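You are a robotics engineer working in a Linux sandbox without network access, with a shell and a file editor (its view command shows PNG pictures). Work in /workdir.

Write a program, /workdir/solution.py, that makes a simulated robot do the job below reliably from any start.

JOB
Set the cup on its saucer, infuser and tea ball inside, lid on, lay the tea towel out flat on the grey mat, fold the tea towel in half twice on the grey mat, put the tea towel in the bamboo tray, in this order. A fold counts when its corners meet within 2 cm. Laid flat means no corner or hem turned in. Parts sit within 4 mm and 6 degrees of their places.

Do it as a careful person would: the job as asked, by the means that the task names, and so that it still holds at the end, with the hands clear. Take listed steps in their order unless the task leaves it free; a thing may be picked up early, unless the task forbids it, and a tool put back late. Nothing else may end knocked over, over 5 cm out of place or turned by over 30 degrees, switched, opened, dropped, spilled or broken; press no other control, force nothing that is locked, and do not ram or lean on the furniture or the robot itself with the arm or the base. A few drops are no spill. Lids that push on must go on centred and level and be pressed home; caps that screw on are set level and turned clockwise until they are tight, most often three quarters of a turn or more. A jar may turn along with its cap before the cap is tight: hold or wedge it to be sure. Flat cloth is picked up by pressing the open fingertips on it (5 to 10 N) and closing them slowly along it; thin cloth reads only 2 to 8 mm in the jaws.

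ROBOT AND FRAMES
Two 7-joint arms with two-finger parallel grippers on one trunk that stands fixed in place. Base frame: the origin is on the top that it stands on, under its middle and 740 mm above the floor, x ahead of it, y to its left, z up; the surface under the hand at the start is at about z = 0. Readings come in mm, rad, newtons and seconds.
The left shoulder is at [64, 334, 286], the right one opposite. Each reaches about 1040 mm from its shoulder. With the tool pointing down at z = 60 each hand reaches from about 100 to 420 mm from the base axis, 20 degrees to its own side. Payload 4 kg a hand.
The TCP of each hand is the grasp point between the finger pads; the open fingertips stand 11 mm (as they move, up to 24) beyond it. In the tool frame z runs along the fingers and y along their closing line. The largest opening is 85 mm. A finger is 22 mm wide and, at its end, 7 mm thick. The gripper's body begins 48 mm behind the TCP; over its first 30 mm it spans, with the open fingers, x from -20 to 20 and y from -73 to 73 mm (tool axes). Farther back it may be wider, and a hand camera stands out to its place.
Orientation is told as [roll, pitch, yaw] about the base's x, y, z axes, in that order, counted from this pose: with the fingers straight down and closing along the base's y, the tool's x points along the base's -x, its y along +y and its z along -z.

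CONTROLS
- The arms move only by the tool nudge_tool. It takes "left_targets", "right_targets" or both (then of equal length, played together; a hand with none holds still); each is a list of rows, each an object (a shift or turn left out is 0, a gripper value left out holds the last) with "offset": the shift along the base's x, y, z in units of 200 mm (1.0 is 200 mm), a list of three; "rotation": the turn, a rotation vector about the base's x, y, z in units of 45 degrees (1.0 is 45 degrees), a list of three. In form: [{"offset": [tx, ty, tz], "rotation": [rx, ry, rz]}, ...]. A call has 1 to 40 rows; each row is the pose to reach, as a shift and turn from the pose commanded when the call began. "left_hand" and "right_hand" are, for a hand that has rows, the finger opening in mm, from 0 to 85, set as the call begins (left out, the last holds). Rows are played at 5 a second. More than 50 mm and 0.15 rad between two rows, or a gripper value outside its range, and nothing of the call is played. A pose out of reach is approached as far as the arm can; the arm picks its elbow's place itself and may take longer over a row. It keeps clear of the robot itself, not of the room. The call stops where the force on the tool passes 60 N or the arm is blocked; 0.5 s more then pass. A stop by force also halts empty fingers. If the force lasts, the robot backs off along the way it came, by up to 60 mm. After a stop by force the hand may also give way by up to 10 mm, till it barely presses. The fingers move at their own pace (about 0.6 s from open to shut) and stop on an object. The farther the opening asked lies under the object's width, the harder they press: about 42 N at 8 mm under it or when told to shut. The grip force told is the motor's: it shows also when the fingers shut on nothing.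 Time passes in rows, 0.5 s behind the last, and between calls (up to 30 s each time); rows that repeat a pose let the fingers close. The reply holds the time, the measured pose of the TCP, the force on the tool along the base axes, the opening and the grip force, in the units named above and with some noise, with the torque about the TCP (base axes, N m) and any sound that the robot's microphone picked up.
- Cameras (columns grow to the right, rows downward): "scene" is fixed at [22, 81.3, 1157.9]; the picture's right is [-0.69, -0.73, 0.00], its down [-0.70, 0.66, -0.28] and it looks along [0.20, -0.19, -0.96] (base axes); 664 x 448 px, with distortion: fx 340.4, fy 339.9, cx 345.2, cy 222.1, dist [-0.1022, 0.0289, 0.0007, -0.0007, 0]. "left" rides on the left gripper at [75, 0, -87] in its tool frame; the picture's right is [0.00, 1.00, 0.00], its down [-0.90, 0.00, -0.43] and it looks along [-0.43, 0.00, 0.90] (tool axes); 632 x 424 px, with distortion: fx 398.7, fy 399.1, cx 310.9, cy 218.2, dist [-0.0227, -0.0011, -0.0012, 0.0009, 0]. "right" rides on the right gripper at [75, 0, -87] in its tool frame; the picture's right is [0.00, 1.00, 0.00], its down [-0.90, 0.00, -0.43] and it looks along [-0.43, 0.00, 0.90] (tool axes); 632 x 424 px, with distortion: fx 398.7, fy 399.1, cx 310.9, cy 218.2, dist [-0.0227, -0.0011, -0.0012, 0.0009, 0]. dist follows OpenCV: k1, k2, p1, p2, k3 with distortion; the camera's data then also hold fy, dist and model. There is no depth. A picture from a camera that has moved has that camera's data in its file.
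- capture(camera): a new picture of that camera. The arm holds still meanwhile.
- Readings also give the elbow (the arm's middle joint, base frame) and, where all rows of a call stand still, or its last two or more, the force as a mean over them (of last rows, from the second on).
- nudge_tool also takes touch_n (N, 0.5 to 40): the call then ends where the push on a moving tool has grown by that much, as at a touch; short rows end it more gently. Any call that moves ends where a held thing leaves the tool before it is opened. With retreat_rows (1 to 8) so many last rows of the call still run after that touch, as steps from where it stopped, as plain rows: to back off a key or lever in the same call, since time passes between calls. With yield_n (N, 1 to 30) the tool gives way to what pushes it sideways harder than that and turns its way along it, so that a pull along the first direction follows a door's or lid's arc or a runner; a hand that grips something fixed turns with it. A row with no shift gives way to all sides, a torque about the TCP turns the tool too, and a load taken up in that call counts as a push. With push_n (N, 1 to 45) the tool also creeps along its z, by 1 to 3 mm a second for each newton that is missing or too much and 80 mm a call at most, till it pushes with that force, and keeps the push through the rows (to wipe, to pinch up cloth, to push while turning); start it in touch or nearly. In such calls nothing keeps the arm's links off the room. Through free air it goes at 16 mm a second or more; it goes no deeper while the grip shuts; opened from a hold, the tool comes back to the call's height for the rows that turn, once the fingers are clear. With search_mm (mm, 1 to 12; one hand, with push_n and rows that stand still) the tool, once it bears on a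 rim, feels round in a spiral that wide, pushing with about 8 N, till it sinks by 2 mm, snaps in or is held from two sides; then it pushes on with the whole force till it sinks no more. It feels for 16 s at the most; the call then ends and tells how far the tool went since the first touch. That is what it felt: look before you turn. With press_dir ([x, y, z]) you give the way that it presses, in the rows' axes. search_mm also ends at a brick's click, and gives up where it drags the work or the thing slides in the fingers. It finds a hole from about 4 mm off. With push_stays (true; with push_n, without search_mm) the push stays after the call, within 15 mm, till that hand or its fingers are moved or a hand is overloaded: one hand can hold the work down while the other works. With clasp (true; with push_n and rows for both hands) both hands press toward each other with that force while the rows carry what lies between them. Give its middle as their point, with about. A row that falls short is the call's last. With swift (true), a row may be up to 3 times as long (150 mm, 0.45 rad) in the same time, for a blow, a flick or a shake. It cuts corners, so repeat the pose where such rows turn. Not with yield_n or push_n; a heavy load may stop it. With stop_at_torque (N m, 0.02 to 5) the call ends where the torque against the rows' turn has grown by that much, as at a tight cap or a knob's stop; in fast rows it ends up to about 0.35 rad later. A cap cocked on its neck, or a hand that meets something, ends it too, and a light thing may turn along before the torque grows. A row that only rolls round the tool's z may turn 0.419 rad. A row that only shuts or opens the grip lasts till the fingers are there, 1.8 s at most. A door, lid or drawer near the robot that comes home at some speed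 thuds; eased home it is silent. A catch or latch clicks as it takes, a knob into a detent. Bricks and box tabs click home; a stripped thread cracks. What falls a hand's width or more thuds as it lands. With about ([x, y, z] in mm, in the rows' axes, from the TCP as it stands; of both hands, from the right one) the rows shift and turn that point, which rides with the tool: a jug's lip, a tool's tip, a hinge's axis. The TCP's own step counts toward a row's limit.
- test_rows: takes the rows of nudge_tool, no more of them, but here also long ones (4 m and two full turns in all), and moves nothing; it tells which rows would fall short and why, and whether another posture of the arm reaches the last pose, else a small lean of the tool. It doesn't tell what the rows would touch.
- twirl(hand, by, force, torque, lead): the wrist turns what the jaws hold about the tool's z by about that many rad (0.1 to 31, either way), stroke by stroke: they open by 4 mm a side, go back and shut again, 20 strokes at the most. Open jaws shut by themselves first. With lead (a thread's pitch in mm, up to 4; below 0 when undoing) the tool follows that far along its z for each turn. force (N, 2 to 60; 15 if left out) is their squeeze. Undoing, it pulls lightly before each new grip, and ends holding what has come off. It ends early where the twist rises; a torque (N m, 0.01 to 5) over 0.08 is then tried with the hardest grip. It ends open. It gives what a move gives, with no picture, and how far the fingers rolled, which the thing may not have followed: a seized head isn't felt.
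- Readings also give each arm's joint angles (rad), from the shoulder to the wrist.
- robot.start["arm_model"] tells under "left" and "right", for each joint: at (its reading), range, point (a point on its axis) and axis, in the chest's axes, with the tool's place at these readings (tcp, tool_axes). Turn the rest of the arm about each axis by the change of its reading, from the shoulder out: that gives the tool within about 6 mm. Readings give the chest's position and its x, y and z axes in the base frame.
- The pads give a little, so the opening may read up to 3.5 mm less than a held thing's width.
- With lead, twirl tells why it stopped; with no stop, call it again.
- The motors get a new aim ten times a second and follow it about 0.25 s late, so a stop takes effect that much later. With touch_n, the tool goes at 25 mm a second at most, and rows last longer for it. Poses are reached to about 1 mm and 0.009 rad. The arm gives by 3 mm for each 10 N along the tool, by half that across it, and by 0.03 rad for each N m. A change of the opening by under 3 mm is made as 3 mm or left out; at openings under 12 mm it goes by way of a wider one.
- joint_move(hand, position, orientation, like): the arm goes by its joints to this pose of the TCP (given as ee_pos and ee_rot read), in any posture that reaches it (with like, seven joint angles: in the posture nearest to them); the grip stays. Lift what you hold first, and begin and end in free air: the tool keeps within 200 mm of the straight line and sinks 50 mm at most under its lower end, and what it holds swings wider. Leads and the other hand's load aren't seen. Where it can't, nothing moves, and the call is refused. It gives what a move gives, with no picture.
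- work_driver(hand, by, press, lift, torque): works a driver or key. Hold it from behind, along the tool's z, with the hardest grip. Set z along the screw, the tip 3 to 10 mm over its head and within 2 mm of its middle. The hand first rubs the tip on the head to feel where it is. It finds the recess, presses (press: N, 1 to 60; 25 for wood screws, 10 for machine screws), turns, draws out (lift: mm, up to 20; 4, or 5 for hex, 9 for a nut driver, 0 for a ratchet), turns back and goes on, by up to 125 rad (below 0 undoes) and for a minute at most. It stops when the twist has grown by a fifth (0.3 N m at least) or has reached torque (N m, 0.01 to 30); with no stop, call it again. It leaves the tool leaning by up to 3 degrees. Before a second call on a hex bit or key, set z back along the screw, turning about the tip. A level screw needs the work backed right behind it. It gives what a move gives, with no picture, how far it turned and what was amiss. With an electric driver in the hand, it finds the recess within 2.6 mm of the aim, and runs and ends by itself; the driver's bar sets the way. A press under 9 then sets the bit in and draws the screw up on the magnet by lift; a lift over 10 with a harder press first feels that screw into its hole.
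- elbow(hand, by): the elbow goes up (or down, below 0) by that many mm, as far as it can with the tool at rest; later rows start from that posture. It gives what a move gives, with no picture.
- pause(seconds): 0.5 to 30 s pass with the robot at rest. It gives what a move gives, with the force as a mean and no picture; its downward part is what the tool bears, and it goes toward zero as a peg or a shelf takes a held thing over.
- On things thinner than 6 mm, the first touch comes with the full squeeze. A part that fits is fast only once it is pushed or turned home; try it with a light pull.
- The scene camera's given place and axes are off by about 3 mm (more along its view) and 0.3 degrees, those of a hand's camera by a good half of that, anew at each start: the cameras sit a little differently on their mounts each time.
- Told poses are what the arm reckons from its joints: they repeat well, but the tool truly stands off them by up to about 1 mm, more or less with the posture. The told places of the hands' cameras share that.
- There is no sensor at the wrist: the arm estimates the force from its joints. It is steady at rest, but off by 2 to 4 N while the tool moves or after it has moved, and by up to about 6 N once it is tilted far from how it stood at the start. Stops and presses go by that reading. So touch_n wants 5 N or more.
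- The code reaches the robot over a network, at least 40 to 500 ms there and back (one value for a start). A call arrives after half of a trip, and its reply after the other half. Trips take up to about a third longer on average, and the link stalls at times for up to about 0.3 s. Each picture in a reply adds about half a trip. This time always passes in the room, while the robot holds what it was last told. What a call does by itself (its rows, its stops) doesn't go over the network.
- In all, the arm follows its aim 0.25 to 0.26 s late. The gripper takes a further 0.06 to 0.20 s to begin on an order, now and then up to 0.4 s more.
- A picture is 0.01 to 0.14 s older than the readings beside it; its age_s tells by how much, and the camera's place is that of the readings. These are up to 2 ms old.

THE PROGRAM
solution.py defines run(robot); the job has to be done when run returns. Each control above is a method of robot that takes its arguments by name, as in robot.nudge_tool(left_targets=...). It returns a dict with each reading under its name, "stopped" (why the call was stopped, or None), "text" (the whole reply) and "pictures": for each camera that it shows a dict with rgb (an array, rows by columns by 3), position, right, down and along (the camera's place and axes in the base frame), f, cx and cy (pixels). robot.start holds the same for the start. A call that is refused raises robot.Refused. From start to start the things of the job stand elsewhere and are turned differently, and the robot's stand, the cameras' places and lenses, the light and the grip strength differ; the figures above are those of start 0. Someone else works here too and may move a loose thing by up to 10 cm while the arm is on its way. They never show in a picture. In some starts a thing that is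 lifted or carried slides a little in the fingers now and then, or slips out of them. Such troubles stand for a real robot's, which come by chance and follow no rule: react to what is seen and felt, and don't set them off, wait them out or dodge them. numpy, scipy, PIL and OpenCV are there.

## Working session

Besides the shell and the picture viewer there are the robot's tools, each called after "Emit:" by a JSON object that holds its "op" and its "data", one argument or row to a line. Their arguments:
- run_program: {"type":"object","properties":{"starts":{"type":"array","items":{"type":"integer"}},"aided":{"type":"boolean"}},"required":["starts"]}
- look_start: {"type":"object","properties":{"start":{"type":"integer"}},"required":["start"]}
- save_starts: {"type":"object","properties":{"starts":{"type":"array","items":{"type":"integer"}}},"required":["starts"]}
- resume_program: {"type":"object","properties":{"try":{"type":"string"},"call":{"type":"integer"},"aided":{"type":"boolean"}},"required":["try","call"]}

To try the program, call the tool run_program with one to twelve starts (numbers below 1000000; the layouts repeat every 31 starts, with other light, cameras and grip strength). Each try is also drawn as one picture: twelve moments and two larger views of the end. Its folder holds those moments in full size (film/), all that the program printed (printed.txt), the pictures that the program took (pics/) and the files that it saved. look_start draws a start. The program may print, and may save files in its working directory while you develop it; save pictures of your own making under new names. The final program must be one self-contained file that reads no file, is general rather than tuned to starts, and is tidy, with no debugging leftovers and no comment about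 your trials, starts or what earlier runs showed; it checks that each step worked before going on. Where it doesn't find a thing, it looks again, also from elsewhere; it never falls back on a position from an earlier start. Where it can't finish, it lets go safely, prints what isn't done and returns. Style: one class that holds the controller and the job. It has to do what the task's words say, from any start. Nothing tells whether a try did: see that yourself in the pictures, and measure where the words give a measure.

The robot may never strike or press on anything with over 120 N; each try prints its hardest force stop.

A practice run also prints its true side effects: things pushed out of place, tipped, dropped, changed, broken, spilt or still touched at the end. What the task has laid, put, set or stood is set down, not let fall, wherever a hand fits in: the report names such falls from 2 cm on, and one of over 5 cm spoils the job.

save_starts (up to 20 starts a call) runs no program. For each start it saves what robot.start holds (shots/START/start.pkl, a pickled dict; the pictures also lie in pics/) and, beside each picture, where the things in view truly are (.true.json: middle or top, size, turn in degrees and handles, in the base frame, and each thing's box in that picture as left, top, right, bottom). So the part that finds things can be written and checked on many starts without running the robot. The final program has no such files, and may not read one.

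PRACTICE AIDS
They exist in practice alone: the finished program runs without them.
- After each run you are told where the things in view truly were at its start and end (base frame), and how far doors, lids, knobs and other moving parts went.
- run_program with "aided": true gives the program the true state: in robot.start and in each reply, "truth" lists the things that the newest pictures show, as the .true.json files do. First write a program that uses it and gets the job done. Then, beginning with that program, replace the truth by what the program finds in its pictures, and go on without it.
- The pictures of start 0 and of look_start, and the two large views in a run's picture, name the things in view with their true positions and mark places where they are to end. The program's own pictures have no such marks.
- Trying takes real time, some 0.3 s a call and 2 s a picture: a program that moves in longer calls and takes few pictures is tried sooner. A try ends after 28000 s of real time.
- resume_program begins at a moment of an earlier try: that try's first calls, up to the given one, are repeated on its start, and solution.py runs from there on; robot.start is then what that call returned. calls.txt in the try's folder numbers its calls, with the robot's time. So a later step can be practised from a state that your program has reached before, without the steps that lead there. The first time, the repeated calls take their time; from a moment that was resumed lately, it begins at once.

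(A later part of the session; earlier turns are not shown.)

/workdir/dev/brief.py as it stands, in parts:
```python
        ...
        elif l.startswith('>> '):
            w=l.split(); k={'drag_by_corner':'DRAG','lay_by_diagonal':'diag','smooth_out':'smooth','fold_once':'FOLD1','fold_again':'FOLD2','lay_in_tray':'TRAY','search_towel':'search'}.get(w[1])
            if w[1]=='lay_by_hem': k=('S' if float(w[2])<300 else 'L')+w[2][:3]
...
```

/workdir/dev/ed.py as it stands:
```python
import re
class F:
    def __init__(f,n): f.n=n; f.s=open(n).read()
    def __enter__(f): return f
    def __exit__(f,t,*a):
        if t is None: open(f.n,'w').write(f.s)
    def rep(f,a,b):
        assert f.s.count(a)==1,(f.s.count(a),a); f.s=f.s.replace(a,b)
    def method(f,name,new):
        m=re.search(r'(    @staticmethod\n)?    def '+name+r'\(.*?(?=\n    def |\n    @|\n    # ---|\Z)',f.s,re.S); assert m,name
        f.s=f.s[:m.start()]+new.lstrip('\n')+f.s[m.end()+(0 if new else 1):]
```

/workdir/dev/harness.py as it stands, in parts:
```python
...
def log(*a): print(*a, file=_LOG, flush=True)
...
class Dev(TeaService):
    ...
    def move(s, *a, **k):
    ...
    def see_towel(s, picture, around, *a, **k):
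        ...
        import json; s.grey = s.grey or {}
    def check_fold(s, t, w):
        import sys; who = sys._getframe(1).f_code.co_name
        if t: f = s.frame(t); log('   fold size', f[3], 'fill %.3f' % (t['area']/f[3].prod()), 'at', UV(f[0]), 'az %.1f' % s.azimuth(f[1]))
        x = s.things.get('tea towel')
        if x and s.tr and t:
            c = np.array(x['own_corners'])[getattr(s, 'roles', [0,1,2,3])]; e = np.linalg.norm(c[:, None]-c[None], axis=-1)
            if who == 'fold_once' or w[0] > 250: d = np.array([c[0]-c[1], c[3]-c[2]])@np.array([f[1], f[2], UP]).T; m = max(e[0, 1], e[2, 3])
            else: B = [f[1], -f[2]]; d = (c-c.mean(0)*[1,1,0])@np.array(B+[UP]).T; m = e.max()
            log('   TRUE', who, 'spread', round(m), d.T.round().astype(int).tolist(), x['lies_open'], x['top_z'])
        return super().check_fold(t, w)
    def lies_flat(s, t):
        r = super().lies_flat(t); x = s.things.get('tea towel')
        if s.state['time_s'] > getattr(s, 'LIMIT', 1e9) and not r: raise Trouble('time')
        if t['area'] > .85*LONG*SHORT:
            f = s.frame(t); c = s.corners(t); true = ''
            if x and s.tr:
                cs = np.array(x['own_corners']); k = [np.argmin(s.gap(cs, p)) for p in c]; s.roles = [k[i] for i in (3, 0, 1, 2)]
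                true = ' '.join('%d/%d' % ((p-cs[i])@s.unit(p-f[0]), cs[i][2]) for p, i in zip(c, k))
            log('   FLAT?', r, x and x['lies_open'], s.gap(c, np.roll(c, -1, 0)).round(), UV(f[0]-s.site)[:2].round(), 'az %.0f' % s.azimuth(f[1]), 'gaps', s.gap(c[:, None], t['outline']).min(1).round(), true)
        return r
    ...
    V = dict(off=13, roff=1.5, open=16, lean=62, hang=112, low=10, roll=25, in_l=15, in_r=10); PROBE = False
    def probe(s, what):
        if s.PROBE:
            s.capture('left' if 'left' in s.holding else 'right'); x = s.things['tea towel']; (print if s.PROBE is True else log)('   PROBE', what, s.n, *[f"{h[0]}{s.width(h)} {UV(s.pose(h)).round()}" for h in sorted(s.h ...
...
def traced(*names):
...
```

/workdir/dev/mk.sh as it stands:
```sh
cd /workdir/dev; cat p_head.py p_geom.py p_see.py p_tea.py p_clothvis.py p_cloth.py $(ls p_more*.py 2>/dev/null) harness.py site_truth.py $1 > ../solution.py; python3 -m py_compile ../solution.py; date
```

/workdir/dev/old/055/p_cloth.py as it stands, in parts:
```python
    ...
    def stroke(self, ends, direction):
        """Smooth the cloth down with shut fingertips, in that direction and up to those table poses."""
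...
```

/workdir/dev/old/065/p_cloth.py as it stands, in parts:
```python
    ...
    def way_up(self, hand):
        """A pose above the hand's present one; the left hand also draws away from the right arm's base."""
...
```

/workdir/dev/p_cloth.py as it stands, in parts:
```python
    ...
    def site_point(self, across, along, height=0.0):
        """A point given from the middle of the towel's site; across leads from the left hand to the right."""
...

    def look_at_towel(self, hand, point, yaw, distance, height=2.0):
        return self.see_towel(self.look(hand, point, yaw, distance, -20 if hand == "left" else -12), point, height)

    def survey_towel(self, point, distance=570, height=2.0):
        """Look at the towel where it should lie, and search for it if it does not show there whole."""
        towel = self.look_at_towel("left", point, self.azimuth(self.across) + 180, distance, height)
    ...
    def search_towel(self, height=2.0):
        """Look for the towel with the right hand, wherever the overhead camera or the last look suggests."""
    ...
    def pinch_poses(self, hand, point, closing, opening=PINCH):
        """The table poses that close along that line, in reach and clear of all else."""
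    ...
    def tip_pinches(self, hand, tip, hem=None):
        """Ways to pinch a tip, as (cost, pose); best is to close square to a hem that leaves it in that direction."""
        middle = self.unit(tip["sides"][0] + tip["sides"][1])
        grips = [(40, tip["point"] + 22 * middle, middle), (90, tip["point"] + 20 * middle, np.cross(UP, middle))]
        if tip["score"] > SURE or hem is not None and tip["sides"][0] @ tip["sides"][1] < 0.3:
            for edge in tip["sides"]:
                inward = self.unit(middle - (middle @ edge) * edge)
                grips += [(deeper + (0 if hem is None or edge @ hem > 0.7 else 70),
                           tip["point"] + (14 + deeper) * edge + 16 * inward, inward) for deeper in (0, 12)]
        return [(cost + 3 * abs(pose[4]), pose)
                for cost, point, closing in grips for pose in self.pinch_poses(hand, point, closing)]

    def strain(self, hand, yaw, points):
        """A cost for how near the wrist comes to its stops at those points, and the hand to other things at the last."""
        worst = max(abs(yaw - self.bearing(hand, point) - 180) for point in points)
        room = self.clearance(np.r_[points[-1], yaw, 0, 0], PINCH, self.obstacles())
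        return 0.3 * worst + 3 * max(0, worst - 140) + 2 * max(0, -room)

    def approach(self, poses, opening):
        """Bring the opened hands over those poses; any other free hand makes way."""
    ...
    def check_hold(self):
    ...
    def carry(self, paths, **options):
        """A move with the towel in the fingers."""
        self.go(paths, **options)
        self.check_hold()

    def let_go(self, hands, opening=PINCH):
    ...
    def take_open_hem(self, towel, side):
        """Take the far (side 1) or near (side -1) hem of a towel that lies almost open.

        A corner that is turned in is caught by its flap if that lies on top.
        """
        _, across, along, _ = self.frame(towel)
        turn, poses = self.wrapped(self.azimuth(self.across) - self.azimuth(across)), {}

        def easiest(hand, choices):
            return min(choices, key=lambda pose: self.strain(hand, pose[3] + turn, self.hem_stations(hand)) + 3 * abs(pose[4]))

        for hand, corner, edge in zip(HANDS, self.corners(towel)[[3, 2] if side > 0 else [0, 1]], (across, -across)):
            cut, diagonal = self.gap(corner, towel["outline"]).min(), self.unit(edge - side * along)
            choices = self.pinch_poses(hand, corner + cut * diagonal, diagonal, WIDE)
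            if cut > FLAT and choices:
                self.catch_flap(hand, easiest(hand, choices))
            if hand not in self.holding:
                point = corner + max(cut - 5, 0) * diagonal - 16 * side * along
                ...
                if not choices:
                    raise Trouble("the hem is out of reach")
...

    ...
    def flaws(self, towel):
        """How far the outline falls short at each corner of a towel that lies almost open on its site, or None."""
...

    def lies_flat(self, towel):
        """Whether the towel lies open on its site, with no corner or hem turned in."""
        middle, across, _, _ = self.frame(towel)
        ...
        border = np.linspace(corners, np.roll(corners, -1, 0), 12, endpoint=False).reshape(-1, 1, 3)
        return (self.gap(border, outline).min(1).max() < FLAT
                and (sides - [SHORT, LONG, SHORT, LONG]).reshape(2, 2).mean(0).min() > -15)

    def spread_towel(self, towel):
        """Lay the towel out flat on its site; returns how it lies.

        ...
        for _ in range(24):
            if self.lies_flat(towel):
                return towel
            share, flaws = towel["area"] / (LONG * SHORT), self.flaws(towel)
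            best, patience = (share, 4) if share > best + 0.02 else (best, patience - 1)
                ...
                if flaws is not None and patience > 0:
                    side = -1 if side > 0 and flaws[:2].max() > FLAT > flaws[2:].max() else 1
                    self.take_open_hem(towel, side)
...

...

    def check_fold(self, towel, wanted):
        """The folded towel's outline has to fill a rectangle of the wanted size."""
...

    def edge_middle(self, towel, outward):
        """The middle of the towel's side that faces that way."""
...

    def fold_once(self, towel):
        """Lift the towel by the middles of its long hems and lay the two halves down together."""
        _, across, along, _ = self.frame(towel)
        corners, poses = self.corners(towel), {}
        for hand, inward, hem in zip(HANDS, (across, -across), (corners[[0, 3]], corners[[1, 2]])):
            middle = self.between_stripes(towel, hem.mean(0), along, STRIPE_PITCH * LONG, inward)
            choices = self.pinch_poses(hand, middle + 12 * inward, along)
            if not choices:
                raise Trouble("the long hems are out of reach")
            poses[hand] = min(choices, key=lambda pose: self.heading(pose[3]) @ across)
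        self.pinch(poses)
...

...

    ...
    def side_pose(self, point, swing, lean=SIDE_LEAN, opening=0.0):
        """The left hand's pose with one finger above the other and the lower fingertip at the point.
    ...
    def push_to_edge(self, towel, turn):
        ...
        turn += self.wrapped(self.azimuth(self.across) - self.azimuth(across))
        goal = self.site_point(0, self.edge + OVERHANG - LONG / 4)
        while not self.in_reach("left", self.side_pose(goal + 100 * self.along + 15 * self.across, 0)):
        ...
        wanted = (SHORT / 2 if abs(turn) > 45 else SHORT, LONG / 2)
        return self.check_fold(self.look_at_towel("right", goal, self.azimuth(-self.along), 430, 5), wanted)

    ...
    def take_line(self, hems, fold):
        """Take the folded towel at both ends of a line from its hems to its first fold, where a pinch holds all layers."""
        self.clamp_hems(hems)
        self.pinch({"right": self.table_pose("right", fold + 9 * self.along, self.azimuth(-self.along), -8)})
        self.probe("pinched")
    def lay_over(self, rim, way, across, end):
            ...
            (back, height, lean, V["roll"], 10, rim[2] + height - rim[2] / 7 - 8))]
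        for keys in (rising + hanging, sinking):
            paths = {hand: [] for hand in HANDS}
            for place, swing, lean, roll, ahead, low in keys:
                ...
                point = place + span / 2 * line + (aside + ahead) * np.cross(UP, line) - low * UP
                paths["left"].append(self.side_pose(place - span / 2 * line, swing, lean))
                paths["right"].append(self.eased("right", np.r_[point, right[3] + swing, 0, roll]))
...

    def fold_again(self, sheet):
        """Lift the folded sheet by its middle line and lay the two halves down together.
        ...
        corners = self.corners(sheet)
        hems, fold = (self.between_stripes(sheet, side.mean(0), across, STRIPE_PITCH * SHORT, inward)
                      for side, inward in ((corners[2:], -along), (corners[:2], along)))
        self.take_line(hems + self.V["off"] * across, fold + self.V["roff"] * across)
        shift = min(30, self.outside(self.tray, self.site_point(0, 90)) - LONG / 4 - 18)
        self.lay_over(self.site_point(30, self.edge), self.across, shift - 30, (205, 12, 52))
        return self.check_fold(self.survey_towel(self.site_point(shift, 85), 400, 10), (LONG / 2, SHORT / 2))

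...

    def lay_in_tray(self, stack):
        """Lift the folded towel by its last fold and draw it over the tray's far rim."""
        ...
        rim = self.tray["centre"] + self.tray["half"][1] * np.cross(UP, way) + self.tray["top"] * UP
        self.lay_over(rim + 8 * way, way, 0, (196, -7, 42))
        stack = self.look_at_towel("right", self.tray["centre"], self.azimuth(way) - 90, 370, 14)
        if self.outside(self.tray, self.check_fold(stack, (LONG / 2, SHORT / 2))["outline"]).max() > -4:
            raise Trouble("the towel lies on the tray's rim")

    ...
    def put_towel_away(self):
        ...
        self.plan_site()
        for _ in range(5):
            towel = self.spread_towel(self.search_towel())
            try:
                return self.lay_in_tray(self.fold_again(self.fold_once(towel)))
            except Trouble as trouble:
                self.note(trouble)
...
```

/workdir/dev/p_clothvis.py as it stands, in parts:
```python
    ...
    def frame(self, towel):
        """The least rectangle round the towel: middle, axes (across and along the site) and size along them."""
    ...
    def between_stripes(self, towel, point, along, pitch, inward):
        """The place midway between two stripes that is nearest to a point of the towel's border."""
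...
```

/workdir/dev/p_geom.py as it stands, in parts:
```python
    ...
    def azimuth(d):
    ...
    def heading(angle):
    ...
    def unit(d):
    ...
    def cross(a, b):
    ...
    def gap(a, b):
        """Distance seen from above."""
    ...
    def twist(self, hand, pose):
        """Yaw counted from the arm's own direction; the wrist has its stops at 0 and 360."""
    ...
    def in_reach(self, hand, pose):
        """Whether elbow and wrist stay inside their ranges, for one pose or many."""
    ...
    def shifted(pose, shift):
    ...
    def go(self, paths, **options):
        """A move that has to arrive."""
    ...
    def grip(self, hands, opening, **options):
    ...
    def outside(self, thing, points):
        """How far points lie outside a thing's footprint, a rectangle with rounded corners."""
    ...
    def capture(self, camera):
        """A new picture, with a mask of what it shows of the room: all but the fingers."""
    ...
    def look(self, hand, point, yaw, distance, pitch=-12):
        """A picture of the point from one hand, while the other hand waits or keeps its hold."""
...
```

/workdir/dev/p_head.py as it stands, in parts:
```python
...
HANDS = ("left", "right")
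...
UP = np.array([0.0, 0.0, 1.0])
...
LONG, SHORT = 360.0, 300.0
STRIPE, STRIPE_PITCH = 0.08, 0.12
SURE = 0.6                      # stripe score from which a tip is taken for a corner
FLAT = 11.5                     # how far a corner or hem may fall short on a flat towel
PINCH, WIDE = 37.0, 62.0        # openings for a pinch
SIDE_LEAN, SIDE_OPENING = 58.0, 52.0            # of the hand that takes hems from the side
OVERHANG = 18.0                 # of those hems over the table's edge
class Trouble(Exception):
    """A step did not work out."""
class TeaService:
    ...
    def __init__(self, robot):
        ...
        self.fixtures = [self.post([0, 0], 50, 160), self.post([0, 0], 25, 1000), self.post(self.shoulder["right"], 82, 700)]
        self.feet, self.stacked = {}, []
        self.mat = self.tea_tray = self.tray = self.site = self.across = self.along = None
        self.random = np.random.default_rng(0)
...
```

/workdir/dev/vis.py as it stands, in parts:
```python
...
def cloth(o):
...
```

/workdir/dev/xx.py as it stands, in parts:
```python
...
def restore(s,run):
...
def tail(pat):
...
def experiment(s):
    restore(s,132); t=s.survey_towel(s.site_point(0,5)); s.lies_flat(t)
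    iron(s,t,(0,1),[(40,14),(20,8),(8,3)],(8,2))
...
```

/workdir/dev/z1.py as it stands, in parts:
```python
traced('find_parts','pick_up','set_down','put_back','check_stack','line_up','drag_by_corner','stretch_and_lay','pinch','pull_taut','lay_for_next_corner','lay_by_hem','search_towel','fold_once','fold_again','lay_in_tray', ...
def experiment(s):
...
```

```bash
cd /workdir/dev; python3 - <<'E'
from ed import F
with F('p_head.py') as f:
    f.rep("FLAT = 11.5                     # how far a corner or hem may fall short on a flat towel\n",
          "FLAT, FLAP, NEARLY = 9.0, 11.5, 17.0            # how far a hem may fall short: flat, turned in, worth smoothing\n")
    f.rep("        self.feet, self.stacked = {}, []\n","        self.feet, self.stacked, self.missed = {}, [], []\n")
    f.rep("self.site = self.across = self.along = None","self.site = self.across = self.along = self.edge = None")
with F('p_cloth.py') as f:
    f.method('look_at_towel','''
    def look_at_towel(self, hand, point, yaw, distance, height=2.0):
        aim = point + 0.08 * distance * self.heading(yaw)
        return self.see_towel(self.look(hand, aim, yaw, distance, -20 if hand == "left" else -12), point, height)
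''')
    f.method('survey_towel','''
    def survey_towel(self, point, distance=570, height=2.0, hand="left"):
        """Look at the towel where it should lie, and search for it if it does not show there whole."""
        towel = self.look_at_towel(hand, point, self.azimuth(-self.across if hand == "left" else -self.along), distance, height)
        return towel if towel and towel["whole"] else self.search_towel(height)
''')
    f.rep('''        return [(cost + 3 * abs(pose[4]), pose)
                for cost''','''        return [(cost + 3 * abs(pose[4]) + self.misgiving(pose), pose)
                for cost''')
    f.rep('''    def strain(self''','''    def misgiving(self, pose):
        """A cost for pinching where, and above all how, the fingers have just shut on nothing."""
        return sum(100 + 300 * np.cos(np.radians(pose[3] - miss[3])) ** 2 for miss in self.missed if self.gap(pose, miss) < 22)

    def strain(self''')
    f.method('pinch','''
    def pinch(self, poses, opening=PINCH, toward=None):
        """Press the open fingertips on the cloth and shut them.

        If a way is given, the hand follows it as it shuts, so that the finger on that side does not drag the cloth.
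        """
        self.approach(poses, opening)
        for hand, pose in poses.items():
            self.holding.add(hand)
            self.move({hand: self.shifted(pose, -10 * UP)}, step=5, rigid=True, touch_n=6)
            if toward is None:
                self.grip([hand], 0, hold=1, push_n=8)
            else:
                for width in (0.7 * opening, 0.41 * opening, 0):
                    shift = (self.width(hand) - max(width, 3)) / 2 * toward
                    self.move({hand: self.shifted(self.pose(hand), shift)}, opening=width, hold=1, rigid=True, push_n=8)
            if self.width(hand) < 0.7:
                self.missed.append(pose)
            self.check_hold()
''')
    f.rep('''        self.go(paths, **options)
        self.check_hold()
''','''        self.missed.clear()
        self.go(paths, **options)
        self.check_hold()
''')
    f.rep("if cut > FLAT and choices","if cut > FLAP and choices")
    f.rep("flaws[:2].max() > FLAT > flaws[2:].max()","flaws[:2].max() > FLAP > flaws[2:].max()")
    f.rep('''    def lies_flat(self, towel):
        """Whether the towel lies open on its site, with no corner or hem turned in."""''','''    def lies_flat(self, towel, slack):
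        """Whether the towel lies open on its site, with no corner or hem turned in by more than the slack."""''')
    f.rep("min(1).max() < FLAT\n","min(1).max() < slack\n")
    f.rep('''    def spread_towel(self''','''    def smooth_corners(self, towel):
        """Stroke the corners outward and press them down, two at a time, so that none stands up."""
        corners = self.corners(towel)
        for pair in (corners[:2], corners[:1:-1]):
            strokes = {}
            for hand, corner in zip(HANDS, pair):
                outward = self.unit(corner - corners.mean(0))
                choices = [pose for closing in (outward, np.cross(UP, outward))
                           for pose in self.pinch_poses(hand, corner - 8 * outward, closing, 0)]
                if choices:
                    pose = min(choices, key=lambda pose: abs(self.twist(hand, pose) - 180) + 9 * abs(pose[4]))
                    strokes[hand] = [self.shifted(pose, high * UP - back * outward)
                                     for back, high in ((38, 13), (14, 8), (2, 4), (0, 0), (0, 0), (0, 16))]
            if strokes:
                self.approach({hand: stroke[0] for hand, stroke in strokes.items()}, 0)
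                self.move(strokes, step=9, rigid=True)
                self.move({hand: self.way_up(hand) for hand in strokes})

    def spread_towel(self''')
    f.rep('''            if self.lies_flat(towel):
                return towel
''','''            if self.lies_flat(towel, NEARLY):
                self.smooth_corners(towel)
                towel = self.survey_towel(self.site_point(0, 5))
                if self.lies_flat(towel, FLAT):
                    return towel
''')
    f.method('check_fold','''
    def check_fold(self, towel, wanted, excess=16.0):
        """The folded towel's outline has to fill a rectangle of the wanted size; layers that lie askew make it larger."""
        if not towel["whole"]:
            raise Trouble("the folded towel is not to be seen")
        size = self.frame(towel)[3]
        if (size - wanted).max() > excess or (size - wanted).min() < -16 or towel["area"] < 0.85 * size.prod():
            raise Trouble("the fold came out crooked")
        return towel
''')
    f.method('edge_middle','')
    f.rep("self.edge + OVERHANG - LONG / 4)","self.edge + OVERHANG - LONG / 4 + abs(turn) / 15)")
    f.rep('''self.check_fold(self.look_at_towel("right", goal, self.azimuth(-self.along), 430, 5), wanted)''','''self.check_fold(self.survey_towel(goal, 430, 5, "right"), wanted)''')
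    f.rep('''fold + 9 * self.along, self.azimuth(-self.along), -8)})''','''fold + 8 * self.along, self.azimuth(-self.along), -8)}, 32, self.along)''')
    f.rep('''        for keys in (rising + hanging, sinking):
''','''        passed = np.linspace(hanging[0][0], sinking[-1][0], 8) - span / 2 * way
        most = next((lean for lean in range(70, 36, -2)
                     if all(self.in_reach("left", self.side_pose(point, turn, lean)) for point in passed)), 36)
        for keys in (rising + hanging, sinking):
''')
    f.rep("self.side_pose(place - span / 2 * line, swing, lean))","self.side_pose(place - span / 2 * line, swing, min(lean, most + max(turn - swing, 0) / 4)))")
    f.rep('''        hems, fold = (self.between_stripes(sheet, side.mean(0), across, STRIPE_PITCH * SHORT, inward)
                      for side, inward in ((corners[2:], -along), (corners[:2], along)))
        self.take_line(hems + self.V["off"] * across''','''        fold = self.between_stripes(sheet, corners[:2].mean(0), across, STRIPE_PITCH * SHORT, along)
        self.take_line(corners[2:].mean(0) + self.V["off"] * across''')
    f.rep("def fold_again(self, sheet):","def fold_again(self, sheet, excess):")
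    f.rep("400, 10), (LONG / 2, SHORT / 2))","400, 10), (LONG / 2, SHORT / 2), excess)")
    f.rep("def lay_in_tray(self, stack):","def lay_in_tray(self, stack, excess):")
    f.rep("(196, -7, 42))","(186, -6, 38))")
    f.rep('''        stack = self.look_at_towel("right", self.tray["centre"], self.azimuth(way) - 90, 370, 14)
        if self.outside(self.tray, self.check_fold(stack, (LONG / 2, SHORT / 2))["outline"]).max() > -4:
''','''        stack = self.check_fold(self.survey_towel(self.tray["centre"], 370, 14, "right"), (LONG / 2, SHORT / 2), excess)
        if self.outside(self.tray, stack["outline"]).max() > -4:
''')
    f.rep('''        for _ in range(5):
            towel = self.spread_towel(self.search_towel())
            try:
                return self.lay_in_tray(self.fold_again(self.fold_once(towel)))
''','''        for excess in (4.5, 4.5, 5.5, 7.0, 16.0):
            towel = self.spread_towel(self.search_towel())
            try:
                return self.lay_in_tray(self.fold_again(self.fold_once(towel), excess), excess + 2)
''')
with F('harness.py') as f:
    f.rep("def check_fold(s, t, w):","def check_fold(s, t, w, *a):"); f.rep("return super().check_fold(t, w)","return super().check_fold(t, w, *a)")
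    f.rep("def lies_flat(s, t):\n        r = super().lies_flat(t)","def lies_flat(s, t, slack):\n        r = super().lies_flat(t, slack)")
    f.rep("log('   FLAT?', r,","log('   FLAT?' if slack == FLAT else '   near?', r,")
    f.rep("'take_open_hem',","'take_open_hem','smooth_corners',")
E
cat > xj.py <<'E'
def experiment(s):
    restore(s,132); s.PROBE=2
    t=s.spread_towel(s.survey_towel(s.site_point(0,5)))
    try: t=s.fold_again(s.fold_once(t),16)
    finally: tail('FLAT|near|SHORT|trouble|TRUE|fold size|PROBE')
E
cat xlib3.py xj.py > xx.py; bash mk.sh xx.py; sed -i "s/'smooth_out'/'smooth_corners'/" brief.py
```

```text
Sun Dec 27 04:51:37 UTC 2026Traceback (most recent call last):
  File "<stdin>", line 133, in <module>
  File "/workdir/dev/ed.py", line 8, in rep
    assert f.s.count(a)==1,(f.s.count(a),a); f.s=f.s.replace(a,b)
           ^^^^^^^^^^^^^^^
AssertionError: (0, "'take_open_hem',")
```

Emit:
{"op": "resume_program", "data": {
  "try": "132_start163",
  "call": 51,
  "aided": true
}}

```text
start 163: the program ran to its end; ended at 127 s after 2 calls; force stops 0; side effects: none; picture: runs/134_start163/film.png
truly, at the start (base frame, mm): wooden saucer middle [105.0, -124.0, 8.0], turned 140.0 degrees; tall tea cup middle [158.0, 24.0, 39.0], turned 37.0 degrees; tea infuser middle [103.0, 97.0, 29.0], turned 37.0 degrees; tea ball middle [179.0, 154.0, 16.0], turned 37.0 degrees; tea cup lid middle [234.0, 81.0, 19.0], turned 37.0 degrees; tea towel middle [524.0, -594.0, 19.0], its own corners [[599.0, -714.0, 1.0], [497.0, -608.0, 1.0], [477.0, -455.0, 2.0], [502.0, -648.0, 23.0]], 21% lying open; grey mat top [301.0, -223.0, 0.0], turned 135.0 degrees; towel basket top [629.0, -343.0, 4.0], turned 136.0 degrees; black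 tray middle [167.0, 87.0, 7.0], turned 127.0 degrees; bamboo tray middle [629.0, -343.0, 14.0], turned 136.0 degrees
truly, at the end (base frame, mm): wooden saucer middle [105.0, -124.0, 8.0], turned 140.0 degrees; tall tea cup middle [158.0, 24.0, 39.0], turned 37.0 degrees; tea infuser middle [103.0, 97.0, 29.0], turned 37.0 degrees; tea ball middle [179.0, 154.0, 16.0], turned 37.0 degrees; tea cup lid middle [234.0, 81.0, 19.0], turned 37.0 degrees; tea towel middle [361.0, -188.0, 2.0], its own corners [[133.0, -211.0, 14.0], [345.0, -403.0, 20.0], [590.0, -163.0, 1.0], [378.0, 33.0, 1.0]], 96% lying open; grey mat top [301.0, -223.0, 0.0], turned 135.0 degrees; towel basket top [629.0, -343.0, 4.0], turned 136.0 degrees; bamboo tray middle [629.0, -343.0, 14.0], turned 136.0 degrees
EXC   File "solution.py", line 1522, in experiment
    t=s.spread_towel(s.survey_towel(s.site_point(0,5)))
  File "solution.py", line 1186, in spread_towel
    if self.lies_flat(towel, NEARLY):
       ~~~~~~~~~~~~~~^^^^^^^^^^^^^^^
TypeError: Dev.lies_flat() takes 2 positional arguments but 3 were given
```

```bash
cd /workdir/runs; grep -v " cap " 134*/log.txt | cut -c1-170 | grep -vE "PROBE|FLAT|TRUE"
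```

```text
site [388.6 129.2   0. ]
#1 t=126.7  L[325.  135.8 439.7] tw195 [-20.  -0.] w85.3 F[ 1 -1  0] R[723.4 -30.9 300.8] tw180 [0. 0.] w85.3 F[1 1 1] E[ 463. -206.  662.]
   seen 1 whole True area 0.948 [([532, 306], 0.88), ([241, 294], 0.95), ([238, -59], 0.6), ([533, -48], 0.78)]
Traceback (most recent call last):
  File "solution.py", line 1501, in run
    try: experiment(s)
         ~~~~~~~~~~^^^
  File "solution.py", line 1522, in experiment
    t=s.spread_towel(s.survey_towel(s.site_point(0,5)))
  File "solution.py", line 1186, in spread_towel
    if self.lies_flat(towel, NEARLY):
       ~~~~~~~~~~~~~~^^^^^^^^^^^^^^^
TypeError: Dev.lies_flat() takes 2 positional arguments but 3 were given

real 7
```

```bash
cd /workdir/dev; python3 - <<'E'
from ed import F
with F('harness.py') as f:
    f.rep("def check_fold(s, t, w):","def check_fold(s, t, w, *a):"); f.rep("return super().check_fold(t, w)","return super().check_fold(t, w, *a)")
    f.rep("def lies_flat(s, t):\n        r = super().lies_flat(t)","def lies_flat(s, t, slack):\n        r = super().lies_flat(t, slack)")
    f.rep("log('   FLAT?', r,","log('   FLAT?' if slack == FLAT else '   near?', r,")
    f.rep("'catch_flap')","'catch_flap','smooth_corners')")
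E
cat xlib3.py xj.py > xx.py; bash mk.sh xx.py
```

```text
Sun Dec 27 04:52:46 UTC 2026Traceback (most recent call last):
  File "<stdin>", line 6, in <module>
  File "/workdir/dev/ed.py", line 8, in rep
    assert f.s.count(a)==1,(f.s.count(a),a); f.s=f.s.replace(a,b)
           ^^^^^^^^^^^^^^^
AssertionError: (0, "'catch_flap')")
```

Emit:
{"op": "resume_program", "data": {
  "try": "132_start163",
  "call": 51,
  "aided": true
}}

```text
start 163: the program ran to its end; ended at 127 s after 2 calls; force stops 0; side effects: none; picture: runs/135_start163/film.png
truly, at the start (base frame, mm): wooden saucer middle [105.0, -124.0, 8.0], turned 140.0 degrees; tall tea cup middle [158.0, 24.0, 39.0], turned 37.0 degrees; tea infuser middle [103.0, 97.0, 29.0], turned 37.0 degrees; tea ball middle [179.0, 154.0, 16.0], turned 37.0 degrees; tea cup lid middle [234.0, 81.0, 19.0], turned 37.0 degrees; tea towel middle [524.0, -594.0, 19.0], its own corners [[599.0, -714.0, 1.0], [497.0, -608.0, 1.0], [477.0, -455.0, 2.0], [502.0, -648.0, 23.0]], 21% lying open; grey mat top [301.0, -223.0, 0.0], turned 135.0 degrees; towel basket top [629.0, -343.0, 4.0], turned 136.0 degrees; black tray middle [167.0, 87.0, 7.0], turned 127.0 degrees; bamboo tray middle [629.0, -343.0, 14.0], turned 136.0 degrees
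truly, at the end (base frame, mm): wooden saucer middle [105.0, -124.0, 8.0], turned 140.0 degrees; tall tea cup middle [158.0, 24.0, 39.0], turned 37.0 degrees; tea infuser middle [103.0, 97.0, 29.0], turned 37.0 degrees; tea ball middle [179.0, 154.0, 16.0], turned 37.0 degrees; tea cup lid middle [234.0, 81.0, 19.0], turned 37.0 degrees; tea towel middle [361.0, -188.0, 2.0], its own corners [[133.0, -211.0, 14.0], [345.0, -403.0, 20.0], [590.0, -163.0, 1.0], [378.0, 33.0, 1.0]], 96% lying open; grey mat top [301.0, -223.0, 0.0], turned 135.0 degrees; towel basket top [629.0, -343.0, 4.0], turned 136.0 degrees; bamboo tray middle [629.0, -343.0, 14.0], turned 136.0 degrees
EXC   File "solution.py", line 1522, in experiment
    t=s.spread_towel(s.survey_towel(s.site_point(0,5)))
  File "solution.py", line 1186, in spread_towel
    if self.lies_flat(towel, NEARLY):
       ~~~~~~~~~~~~~~^^^^^^^^^^^^^^^
TypeError: Dev.lies_flat() takes 2 positional arguments but 3 were given
```

```bash
cd /workdir/runs; grep -v " cap " 135*/log.txt | cut -c1-150 | grep -vE "PROBE|FLAT|TRUE"
```

```text
site [388.6 129.2   0. ]
#1 t=126.7  L[325.3 135.6 439.8] tw196 [-20.   0.] w85.3 F[ 0 -1  0] R[724.  -30.9 301.3] tw180 [0. 0.] w85.3 F[1 1 1] E[ 465. -204.  662.]
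   seen 1 whole True area 0.947 [([532, -48], 0.75), ([532, 305], 0.9), ([241, 294], 0.96), ([238, -57], 0.66)]
Traceback (most recent call last):
  File "solution.py", line 1501, in run
    try: experiment(s)
         ~~~~~~~~~~^^^
  File "solution.py", line 1522, in experiment
    t=s.spread_towel(s.survey_towel(s.site_point(0,5)))
  File "solution.py", line 1186, in spread_towel
    if self.lies_flat(towel, NEARLY):
       ~~~~~~~~~~~~~~^^^^^^^^^^^^^^^
TypeError: Dev.lies_flat() takes 2 positional arguments but 3 were given

real 7
```

```bash
cd /workdir/dev; tail -2 harness.py | cut -c1-400; python3 - <<'E'
from ed import F
with F('harness.py') as f:
    f.rep("def check_fold(s, t, w):","def check_fold(s, t, w, *a):"); f.rep("return super().check_fold(t, w)","return super().check_fold(t, w, *a)")
    f.rep("def lies_flat(s, t):\n        r = super().lies_flat(t)","def lies_flat(s, t, slack):\n        r = super().lies_flat(t, slack)")
    f.rep("log('   FLAT?', r,","log('   FLAT?' if slack == FLAT else '   near?', r,")
    f.s+="traced('smooth_corners')\n"
E
cat site_truth.py | head; ls p_more* 2>/dev/null; cat xlib3.py xj.py > xx.py; bash mk.sh xx.py; grep -n "^traced" ../solution.py | cut -c1-330; wc -l ../solution.py; grep -c "def lies_flat(s, t, slack)" ../solution.py
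```

```text
    except Exception: log(traceback.format_exc()); print('EXC', traceback.format_exc()[-300:])
    log('real', round(time.time()-s.T0))

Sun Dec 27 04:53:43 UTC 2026
1504:traced('smooth_corners')
1525 ../solution.py
1
```

```bash
cd /workdir/dev; head -1 z1.py >> harness.py; sed -i 1d z1.py; cat xlib3.py xj.py > xx.py; bash mk.sh xx.py
```

```text
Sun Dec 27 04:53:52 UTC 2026
```

Emit:
{"op": "resume_program", "data": {
  "try": "132_start163",
  "call": 51,
  "aided": true
}}

```text
start 163: the program ran to its end; ended at 264 s after 61 calls; force stops 0; side effects: none; picture: runs/136_start163/film.png
truly, at the start (base frame, mm): wooden saucer middle [105.0, -124.0, 8.0], turned 140.0 degrees; tall tea cup middle [158.0, 24.0, 39.0], turned 37.0 degrees; tea infuser middle [103.0, 97.0, 29.0], turned 37.0 degrees; tea ball middle [179.0, 154.0, 16.0], turned 37.0 degrees; tea cup lid middle [234.0, 81.0, 19.0], turned 37.0 degrees; tea towel middle [524.0, -594.0, 19.0], its own corners [[599.0, -714.0, 1.0], [497.0, -608.0, 1.0], [477.0, -455.0, 2.0], [502.0, -648.0, 23.0]], 21% lying open; grey mat top [301.0, -223.0, 0.0], turned 135.0 degrees; towel basket top [629.0, -343.0, 4.0], turned 136.0 degrees; black tray middle [167.0, 87.0, 7.0], turned 127.0 degrees; bamboo tray middle [629.0, -343.0, 14.0], turned 136.0 degrees
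truly, at the end (base frame, mm): wooden saucer middle [105.0, -124.0, 8.0], turned 140.0 degrees; tall tea cup middle [158.0, 24.0, 39.0], turned 37.0 degrees; tea infuser middle [103.0, 97.0, 29.0], turned 37.0 degrees; tea ball middle [179.0, 154.0, 16.0], turned 37.0 degrees; tea cup lid middle [234.0, 81.0, 19.0], turned 37.0 degrees; tea towel middle [419.0, -149.0, 5.0], its own corners [[403.0, -40.0, 1.0], [389.0, -43.0, 3.0], [393.0, -43.0, 5.0], [388.0, -53.0, 3.0]], 26% lying open; grey mat top [301.0, -223.0, 0.0], turned 135.0 degrees; towel basket top [629.0, -343.0, 4.0], turned 136.0 degrees; bamboo tray middle [629.0, -343.0, 14.0], turned 136.0 degrees; black tray middle [167.0, 87.0, 7.0], turned 127.0 degrees
   near? True 0.96 [293. 354. 289. 347.] [-2. -4.] az -44 gaps [4. 2. 5. 2.] -1/14 7/20 5/1 3/1
   FLAT? True 0.96 [293. 354. 289. 347.] [-2. -5.] az -44 gaps [4. 1. 4. 1.] -4/13 0/15 5/1 2/1
   fold size [304.  181.8] fill 0.949 at [387.1 203.6   0. ] az -44.9
   TRUE fold_once spread 11 [[11, 6], [0, -1], [2, 0]] 0.51 11.0
   fold size [301.3 179.5] fill 0.949 at [381.9 271.6   0. ] az -44.1
   TRUE push_to_edge spread 12 [[12, 6], [1, 4], [3, 9]] 0.5 11.0
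   PROBE clamped 18 42 l2.4 [393. 341.   8.] [[242, 356, -2], [230, 356, -4], [523, 356, -11], [528, 360, -2]]
   PROBE pinched 49 l2.4 [393. 341.   8.] r2.4 [384. 208.   3.] [[241, 350, 2], [229, 349, 0], [523, 356, -1], [531, 353, 0]]
   PROBE over 51 l2.4 [351. 381. 111.] r2.4 [484. 372. 100.] [[317, 350, -9], [317, 378, -27], [315, 371, 6], [304, 390, 11]]
   PROBE over 53 l2.4 [351. 136.  12.] r2.7 [484. 139.  10.] [[313, 236, 2], [314, 256, 1], [306, 244, 2], [309, 245, 5]]
   fold size [181.9 151.1] fill 0.946 at [402.3 192.5   0. ] az -38.7
   TRUE fold_again spread 20 [[1, 5, -4, -1], [10, -10, 1, -1], [3, 1, 3, 5]] 0.26 22.0
```

```bash
cd /workdir/runs; grep -v " cap " 136*/log.txt | cut -c1-150 | grep -vE "PROBE|FLAT|TRUE"
```

```text
site [388.6 129.2   0. ]
#1 t=126.8  L[325.7 135.9 439.9] tw196 [-20.  -0.] w85.3 F[0 0 0] R[723.6 -31.1 301.1] tw180 [0. 0.] w85.3 F[0 1 1] E[ 465. -205.  661.]
   seen 1 whole True area 0.948 [([532, 305], 0.87), ([241, 294], 0.96), ([238, -57], 0.64), ([533, -48], 0.77)]
   near? True 0.96 [293. 354. 289. 347.] [-2. -4.] az -44 gaps [4. 2. 5. 2.] -1/14 7/20 5/1 3/1
>> smooth_corners
#3 t=130.5  L[271.6 -15.9 164.6] tw263 [9. 0.] w0.0 F[1 0 0] R[506.6 -10.6 161.9] tw183 [-0.  0.] w0.0 F[0 1 2] E[ 360. -203.  698.]
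#4 t=133.7 joint_move R[506.6 -10.7 161.4] tw183 [-0. -0.] w0.0 F[-1  0  2] E[ 324. -161.  703.] [-0.138, 0.134, -0.01, 2.159, 0.0, 0.846, 0.051]
#5 t=135.2  L[271.8 -17.   26.9] tw263 [ 9. -0.] w0.0 F[ 0 -1 -1] R[505.8 -10.6  25.2] tw183 [-0. -0.] w0.0 F[1 0 1] E[435. -76. 658.]
#6 t=138.2  L[247.5 -45.9  17.6] tw267 [ 9. -0.] w0.0 F[ 0 -1 -2] R[531.1 -39.1  16. ] tw190 [-0. -0.] w0.0 F[0 0 1] E[460. -94. 651.]
#7 t=140.6  L[234.1  24.1 160. ] tw262 [ 9. -0.] w0.0 F[ 0  0 -1] R[530.7 -38.7 160.2] tw190 [0. 0.] w0.0 F[ 1 -2  1] E[ 333. -166.  702.]
#8 t=143.6  L[273.  260.7 162.4] tw223 [0. 0.] w0.0 F[1 0 0] R[504.4 271.3 163.6] tw168 [-0.  0.] w0.0 F[0 2 1] E[405.   5. 635.]
#9 t=145.7  L[274.1 260.4  25.4] tw222 [-0.  0.] w0.0 F[1 0 0] R[503.2 274.1  24.8] tw168 [-0. -0.] w0.0 F[1 0 2] E[436.  62. 581.]
#10 t=148.7  L[249.  289.1  15.9] tw219 [-0.  0.] w0.0 F[ 0  0 -1] R[527.6 302.2  15.7] tw169 [-0.  0.] w0.0 F[2 0 0] E[446.  81. 558.]
#11 t=150.5  L[248.6 288.9 160. ] tw219 [-0. -0.] w0.0 F[ 1 -1 -1] R[527.3 302.4 160.7] tw169 [-0.  0.] w0.0 F[2 1 0] E[419.  32. 613.]
#12 t=153.1  L[326.5 135.9 440. ] tw195 [-20.  -0.] w85.3 F[0 0 0] R[724.7 -32.6 299.5] tw180 [ 0. -0.] w85.3 F[0 0 0] E[ 430. -135.  673.]
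   seen 2 whole True area 0.948 [([532, 305], 0.88), ([241, 295], 0.95), ([239, -58], 0.67), ([537, -51], 0.91)]
>> fold_once
>> pinch
#14 t=155.9  L[255.3 117.1 149.6] tw200 [ 0. -0.] w36.7 F[0 0 0] R[522.1 129.6 149.6] tw128 [0. 0.] w36.7 F[ 0 -1  1] E[374. -67. 676.]
#15 t=157.3  L[255.4 116.2  11.7] tw200 [0. 0.] w36.7 F[ 0  0 -2] R[522.6 130.   12.1] tw128 [0. 0.] w36.7 F[2 0 2] E[436.   6. 621.]
#16 t=159.1  L[256.5 115.7   1. ] tw200 [-0.  0.] w36.7 F[0 0 0] stopped in row 5 (left hand): the force on the tool changed by as much as was asked; 
#17 t=161.3  L[257.5 115.7   1.7] tw200 [-1.  0.] w2.4 F[ 0 -1  7]
#18 t=163.0  R[522.6 129.7   0.6] tw128 [ 0. -0.] w36.7 F[0 0 2] E[441.  13. 615.] stopped in row 5 (right hand): the force on the tool changed by as 
#19 t=169.0  R[523.2 129.9   1.5] tw128 [-0.  0.] w2.7 F[0 1 7] E[441.  13. 615.]
#20 t=173.4  L[254.1 395.3 164.6] tw163 [-0.  0.] w2.4 F[0 0 0] R[519.9 394.7 161.6] tw110 [-0.  0.] w2.7 F[1 0 2] E[402. 110. 551.]
#21 t=177.1  L[255.6 125.3   7. ] tw197 [-0. -0.] w2.4 F[1 0 0] R[521.5 126.    7.4] tw125 [-0. -0.] w2.7 F[0 1 1] E[438.   7. 621.]
#22 t=178.5  L[255.3 125.4   6.8] tw197 [-0.  0.] w30.5 F[0 0 0] R[521.5 126.3   7.6] tw125 [-0. -0.] w29.7 F[0 1 0] E[437.   7. 621.]
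#23 t=179.7  L[255.1 126.2  67.5] tw196 [-0.  0.] w30.5 F[-1  0 -2] R[520.4 125.2  67.5] tw125 [-0. -0.] w29.7 F[0 0 0] E[407. -30. 652.]
#24 t=181.0  L[255.3 125.7 159.8] tw197 [-0. -0.] w30.5 F[ 0  0 -1] R[520.3 126.  159.8] tw125 [-0. -0.] w29.7 F[0 0 1] E[369. -80. 681.]
#25 t=183.4  L[330.9 216.2 340. ] tw186 [-20.  -0.] w85.3 F[-1 -1 -1] R[725.1 -32.7 300. ] tw180 [ 0. -0.] w85.3 F[0 0 1] E[ 433. -134.  672.]
   seen 3 whole True area 0.486 [([534, 114], 0.47), ([538, 290], 0.82), ([234, 289], 0.35), ([242, 112], 0.58)]
   fold size [304.  181.8] fill 0.949 at [387.1 203.6   0. ] az -44.9
>> fold_again 16
#27 t=186.5  L[144.1 462.6 239.5] tw180 [-0.  1.] w85.3 F[0 0 0]
#28 t=189.4  R[387.2 203.9 149.6] tw196 [-0.  0.] w85.3 F[0 0 2] E[371. -49. 670.]
#29 t=190.9  R[386.7 202.4  12. ] tw196 [ 0. -0.] w85.3 F[0 1 2] E[399.  41. 615.]
#30 t=193.1  R[387.7 204.3 -11.1] tw196 [-0.  0.] w85.3 F[0 1 2] E[401.  59. 601.] stopped in row 7 (right hand): the force on the tool changed by as 
#31 t=194.3  R[387.8 204.5 -11.5] tw196 [-0.  0.] w85.6 F[-2  0 10] E[401.  59. 601.]
#32 t=196.3  R[379.6 274.5 -11.5] tw193 [-0.  0.] w85.6 F[-1 -1 10] E[394.  90. 576.]
#33 t=197.9  L[144.8 462.  239.6] tw180 [-0.  0.] w85.3 F[0 0 0] R[378.3 275.3 156.7] tw192 [-0.  0.] w85.3 F[0 2 2] E[373.   1. 647.]
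#34 t=199.6  L[144.9 463.1 239.3] tw180 [-0. -0.] w85.3 F[ 0  0 -1] R[377.6 261.8 300.1] tw193 [-12.  -0.] w85.3 F[0 1 0] E[ 335. -110.  695.]
   seen 4 whole True area 0.475 [([527, 184], 0.43), ([530, 359], 0.8), ([230, 353], 0.38), ([238, 180], 0.5)]
   fold size [301.3 179.5] fill 0.949 at [381.9 271.6   0. ] az -44.1
#36 t=203.8  L[144.8 463.  239.7] tw180 [-0.  0.] w52.4 F[ 0  0 -1] R[724.5 -30.9 299.3] tw180 [0. 0.] w52.1 F[1 0 0] E[ 430. -131.  673.]
#37 t=209.9 joint_move L[388.1 300.  169.8] tw268 [ 0. 55.] w52.4 F[ 0 -2  0] [0.75, 0.49, 0.068, 2.3, 0.171, -0.613, -1.684]
#38 t=214.9  L[392.9 354.5   3.1] tw172 [ 0. 58.] w52.4 F[ 1 -2 -3]
#39 t=217.8  L[393.6 327.4   1.9] tw175 [-0. 58.] w52.4 F[ 0 -1 -3] stopped in row 10 (left hand): the force on the tool changed by as much as was ask
#40 t=219.5  L[392.9 331.7  22.3] tw174 [ 0. 58.] w52.4 F[ 1 -2 -2]
#41 t=221.3  L[392.8 341.    7.9] tw174 [-0. 58.] w2.4 F[ 2 -2 -2]
>> pinch 32
#43 t=225.3  R[386.4 191.7 151.6] tw196 [-8.  0.] w32.1 F[0 1 2] E[351. -90. 687.]
#44 t=227.6  R[383.3 193.8  13.2] tw196 [-8. -0.] w32.1 F[-1  0  2] E[385.  22. 632.]
#45 t=229.4  R[384.  193.5   2.2] tw196 [-8.  0.] w32.1 F[0 0 3] E[386.  33. 625.] stopped in row 5 (right hand): the force on the tool changed by as 
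#46 t=230.6  R[383.8 198.3   2.6] tw195 [-8.  0.] w22.4 F[-1 -2  8] E[386.  34. 624.]
#47 t=231.8  R[383.5 202.9   2.9] tw195 [-8.  0.] w12.4 F[-2 -2  7] E[386.  35. 623.]
#48 t=233.5  R[384.3 207.9   2.9] tw195 [-8. -0.] w2.4 F[-1 -1  8] E[386.  37. 622.]
#50 t=239.5  L[351.  380.8 111.5] tw259 [ 0. 56.] w2.4 F[ 1 -1  0] R[484.1 371.8  99.9] tw290 [0. 0.] w2.4 F[1 0 2] E[474.  77. 542.]
#52 t=244.5  L[351.  136.3  12.2] tw285 [-0. 52.] w2.4 F[ 2 -2  2] R[484.1 138.7   9.8] tw302 [ 0. 25.] w2.7 F[0 1 6] E[494. -58. 621.]
#54 t=246.6  R[483.7 138.9   9.3] tw302 [ 0. 25.] w21.6 F[-1  2  2] E[495. -59. 620.]
#55 t=247.9  R[484.3 111.8  61.9] tw304 [ 0. 25.] w21.6 F[-1  0  1] E[ 487. -163.  649.]
#56 t=249.1  L[351.2 136.4  13. ] tw285 [-0. 52.] w15.7 F[2 0 1]
#57 t=252.1  L[340.6 135.9 170.6] tw285 [ 0. 40.] w15.7 F[ 1 -2 -1]
#58 t=256.6 joint_move L[145.  463.7 239.9] tw180 [-0.  0.] w15.7 F[ 0  0 -1] [0.297, 0.229, 0.031, 1.742, -0.009, 1.173, 0.016]
#59 t=258.3  L[145.  463.2 239.4] tw180 [0. 0.] w15.7 F[ 0  0 -1] R[484.3 112.  160.4] tw304 [ 0. 25.] w21.6 F[0 1 1] E[ 460. -277.  655.]
#60 t=263.4  L[364.5 215.  270.2] tw186 [-20.  -0.] w85.3 F[ 0 -2 -2] R[724.4 -32.1 300.1] tw180 [-0.  0.] w85.3 F[0 0 1] E[ 456. -194.  666.]
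   seen 5 whole True area 0.241 [([483, 275], 0.6), ([327, 108], 0.72)]
   fold size [181.9 151.1] fill 0.946 at [402.3 192.5   0. ] az -38.7
real 528
```

```bash
cd /workdir/dev; python3 - <<'E'
from ed import F
with F('p_cloth.py') as f:
    f.rep('''        """Lift the towel by the middles of its long hems and lay the two halves down together."""
''','''        """Lift the towel by the middles of its long hems and lay the two halves down together.

        The line between the hands slants a little, to make up for a towel that lies out of square.
        """
''')
    f.rep('''        corners, poses = self.corners(towel), {}
        for hand, inward, hem in zip(HANDS, (across, -across), (corners[[0, 3]], corners[[1, 2]])):
            middle = self.between_stripes(towel, hem.mean(0), along, STRIPE_PITCH * LONG, inward)
            choices = self.pinch_poses(hand, middle + 12 * inward, along)
''','''        corners, poses = self.corners(towel), {}
        slant = 1.8 + 70 * self.unit([-1, 1, 1, -1] @ corners) @ self.unit([-1, -1, 1, 1] @ corners)
        self.probe(f"slant {slant:.1f}", False)
        for hand, side, hem in zip(HANDS, (1, -1), (corners[[0, 3]], corners[[1, 2]])):
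            middle = self.between_stripes(towel, hem.mean(0), along, STRIPE_PITCH * LONG, side * across)
            choices = self.pinch_poses(hand, middle + side * (12 * across + slant * along), along)
''')
with F('harness.py') as f:
    f.rep("    def probe(s, what):\n        if s.PROBE:","    def probe(s, what, look=True):\n        if not look: log('   PROBE', what)\n        elif s.PROBE:")
E
cat > xj.py <<'E'
def experiment(s):
    restore(s,132); s.PROBE=2
    t=s.see_towel(s.capture('left'),s.site_point(0,5)); s.lies_flat(t,FLAT)
    try: t=s.fold_once(t)
    finally: tail('FLAT|near|SHORT|trouble|TRUE|fold size|PROBE')
E
cat xlib3.py xj.py > xx.py; bash mk.sh xx.py; sed -n 60,66p ../runs/136_start163/calls.txt; head -3 ../runs/136_start163/calls.txt
```

```text
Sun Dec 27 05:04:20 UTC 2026
60 145.7 s nudge_tool
61 148.7 s nudge_tool
62 150.5 s nudge_tool
63 153.1 s nudge_tool
64 153.4 s capture
65 155.9 s nudge_tool
66 157.3 s nudge_tool
1 4.7 s nudge_tool
2 5.0 s capture
3 8.8 s nudge_tool
```

Emit:
{"op": "resume_program", "data": {
  "try": "136_start163",
  "call": 63,
  "aided": true
}}

```text
start 163: the program ran to its end; ended at 185 s after 14 calls; force stops 0; side effects: none; picture: runs/137_start163/film.png
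truly, at the start (base frame, mm): wooden saucer middle [105.0, -124.0, 8.0], turned 140.0 degrees; tall tea cup middle [158.0, 24.0, 39.0], turned 37.0 degrees; tea infuser middle [103.0, 97.0, 29.0], turned 37.0 degrees; tea ball middle [179.0, 154.0, 16.0], turned 37.0 degrees; tea cup lid middle [234.0, 81.0, 19.0], turned 37.0 degrees; tea towel middle [524.0, -594.0, 19.0], its own corners [[599.0, -714.0, 1.0], [497.0, -608.0, 1.0], [477.0, -455.0, 2.0], [502.0, -648.0, 23.0]], 21% lying open; grey mat top [301.0, -223.0, 0.0], turned 135.0 degrees; towel basket top [629.0, -343.0, 4.0], turned 136.0 degrees; black tray middle [167.0, 87.0, 7.0], turned 127.0 degrees; bamboo tray middle [629.0, -343.0, 14.0], turned 136.0 degrees
truly, at the end (base frame, mm): wooden saucer middle [105.0, -124.0, 8.0], turned 140.0 degrees; tall tea cup middle [158.0, 24.0, 39.0], turned 37.0 degrees; tea infuser middle [103.0, 97.0, 29.0], turned 37.0 degrees; tea cup lid middle [234.0, 81.0, 19.0], turned 37.0 degrees; tea towel middle [418.0, -128.0, 2.0], its own corners [[370.0, 38.0, 1.0], [580.0, -174.0, 1.0], [581.0, -175.0, 2.0], [376.0, 31.0, 3.0]], 51% lying open; grey mat top [301.0, -223.0, 0.0], turned 135.0 degrees; towel basket top [629.0, -343.0, 4.0], turned 136.0 degrees; bamboo tray middle [629.0, -343.0, 14.0], turned 136.0 degrees; black tray middle [167.0, 87.0, 7.0], turned 127.0 degrees
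   FLAT? True 0.96 [294. 354. 289. 347.] [-2. -5.] az -44 gaps [4. 1. 4. 1.] -3/13 1/15 5/1 2/1
   PROBE slant 4.1
   fold size [301.3 181.4] fill 0.949 at [384.5 204.4   0. ] az -45.3
   TRUE fold_once spread 9 [[9, 1], [-1, 0], [2, 1]] 0.51 11.0
```

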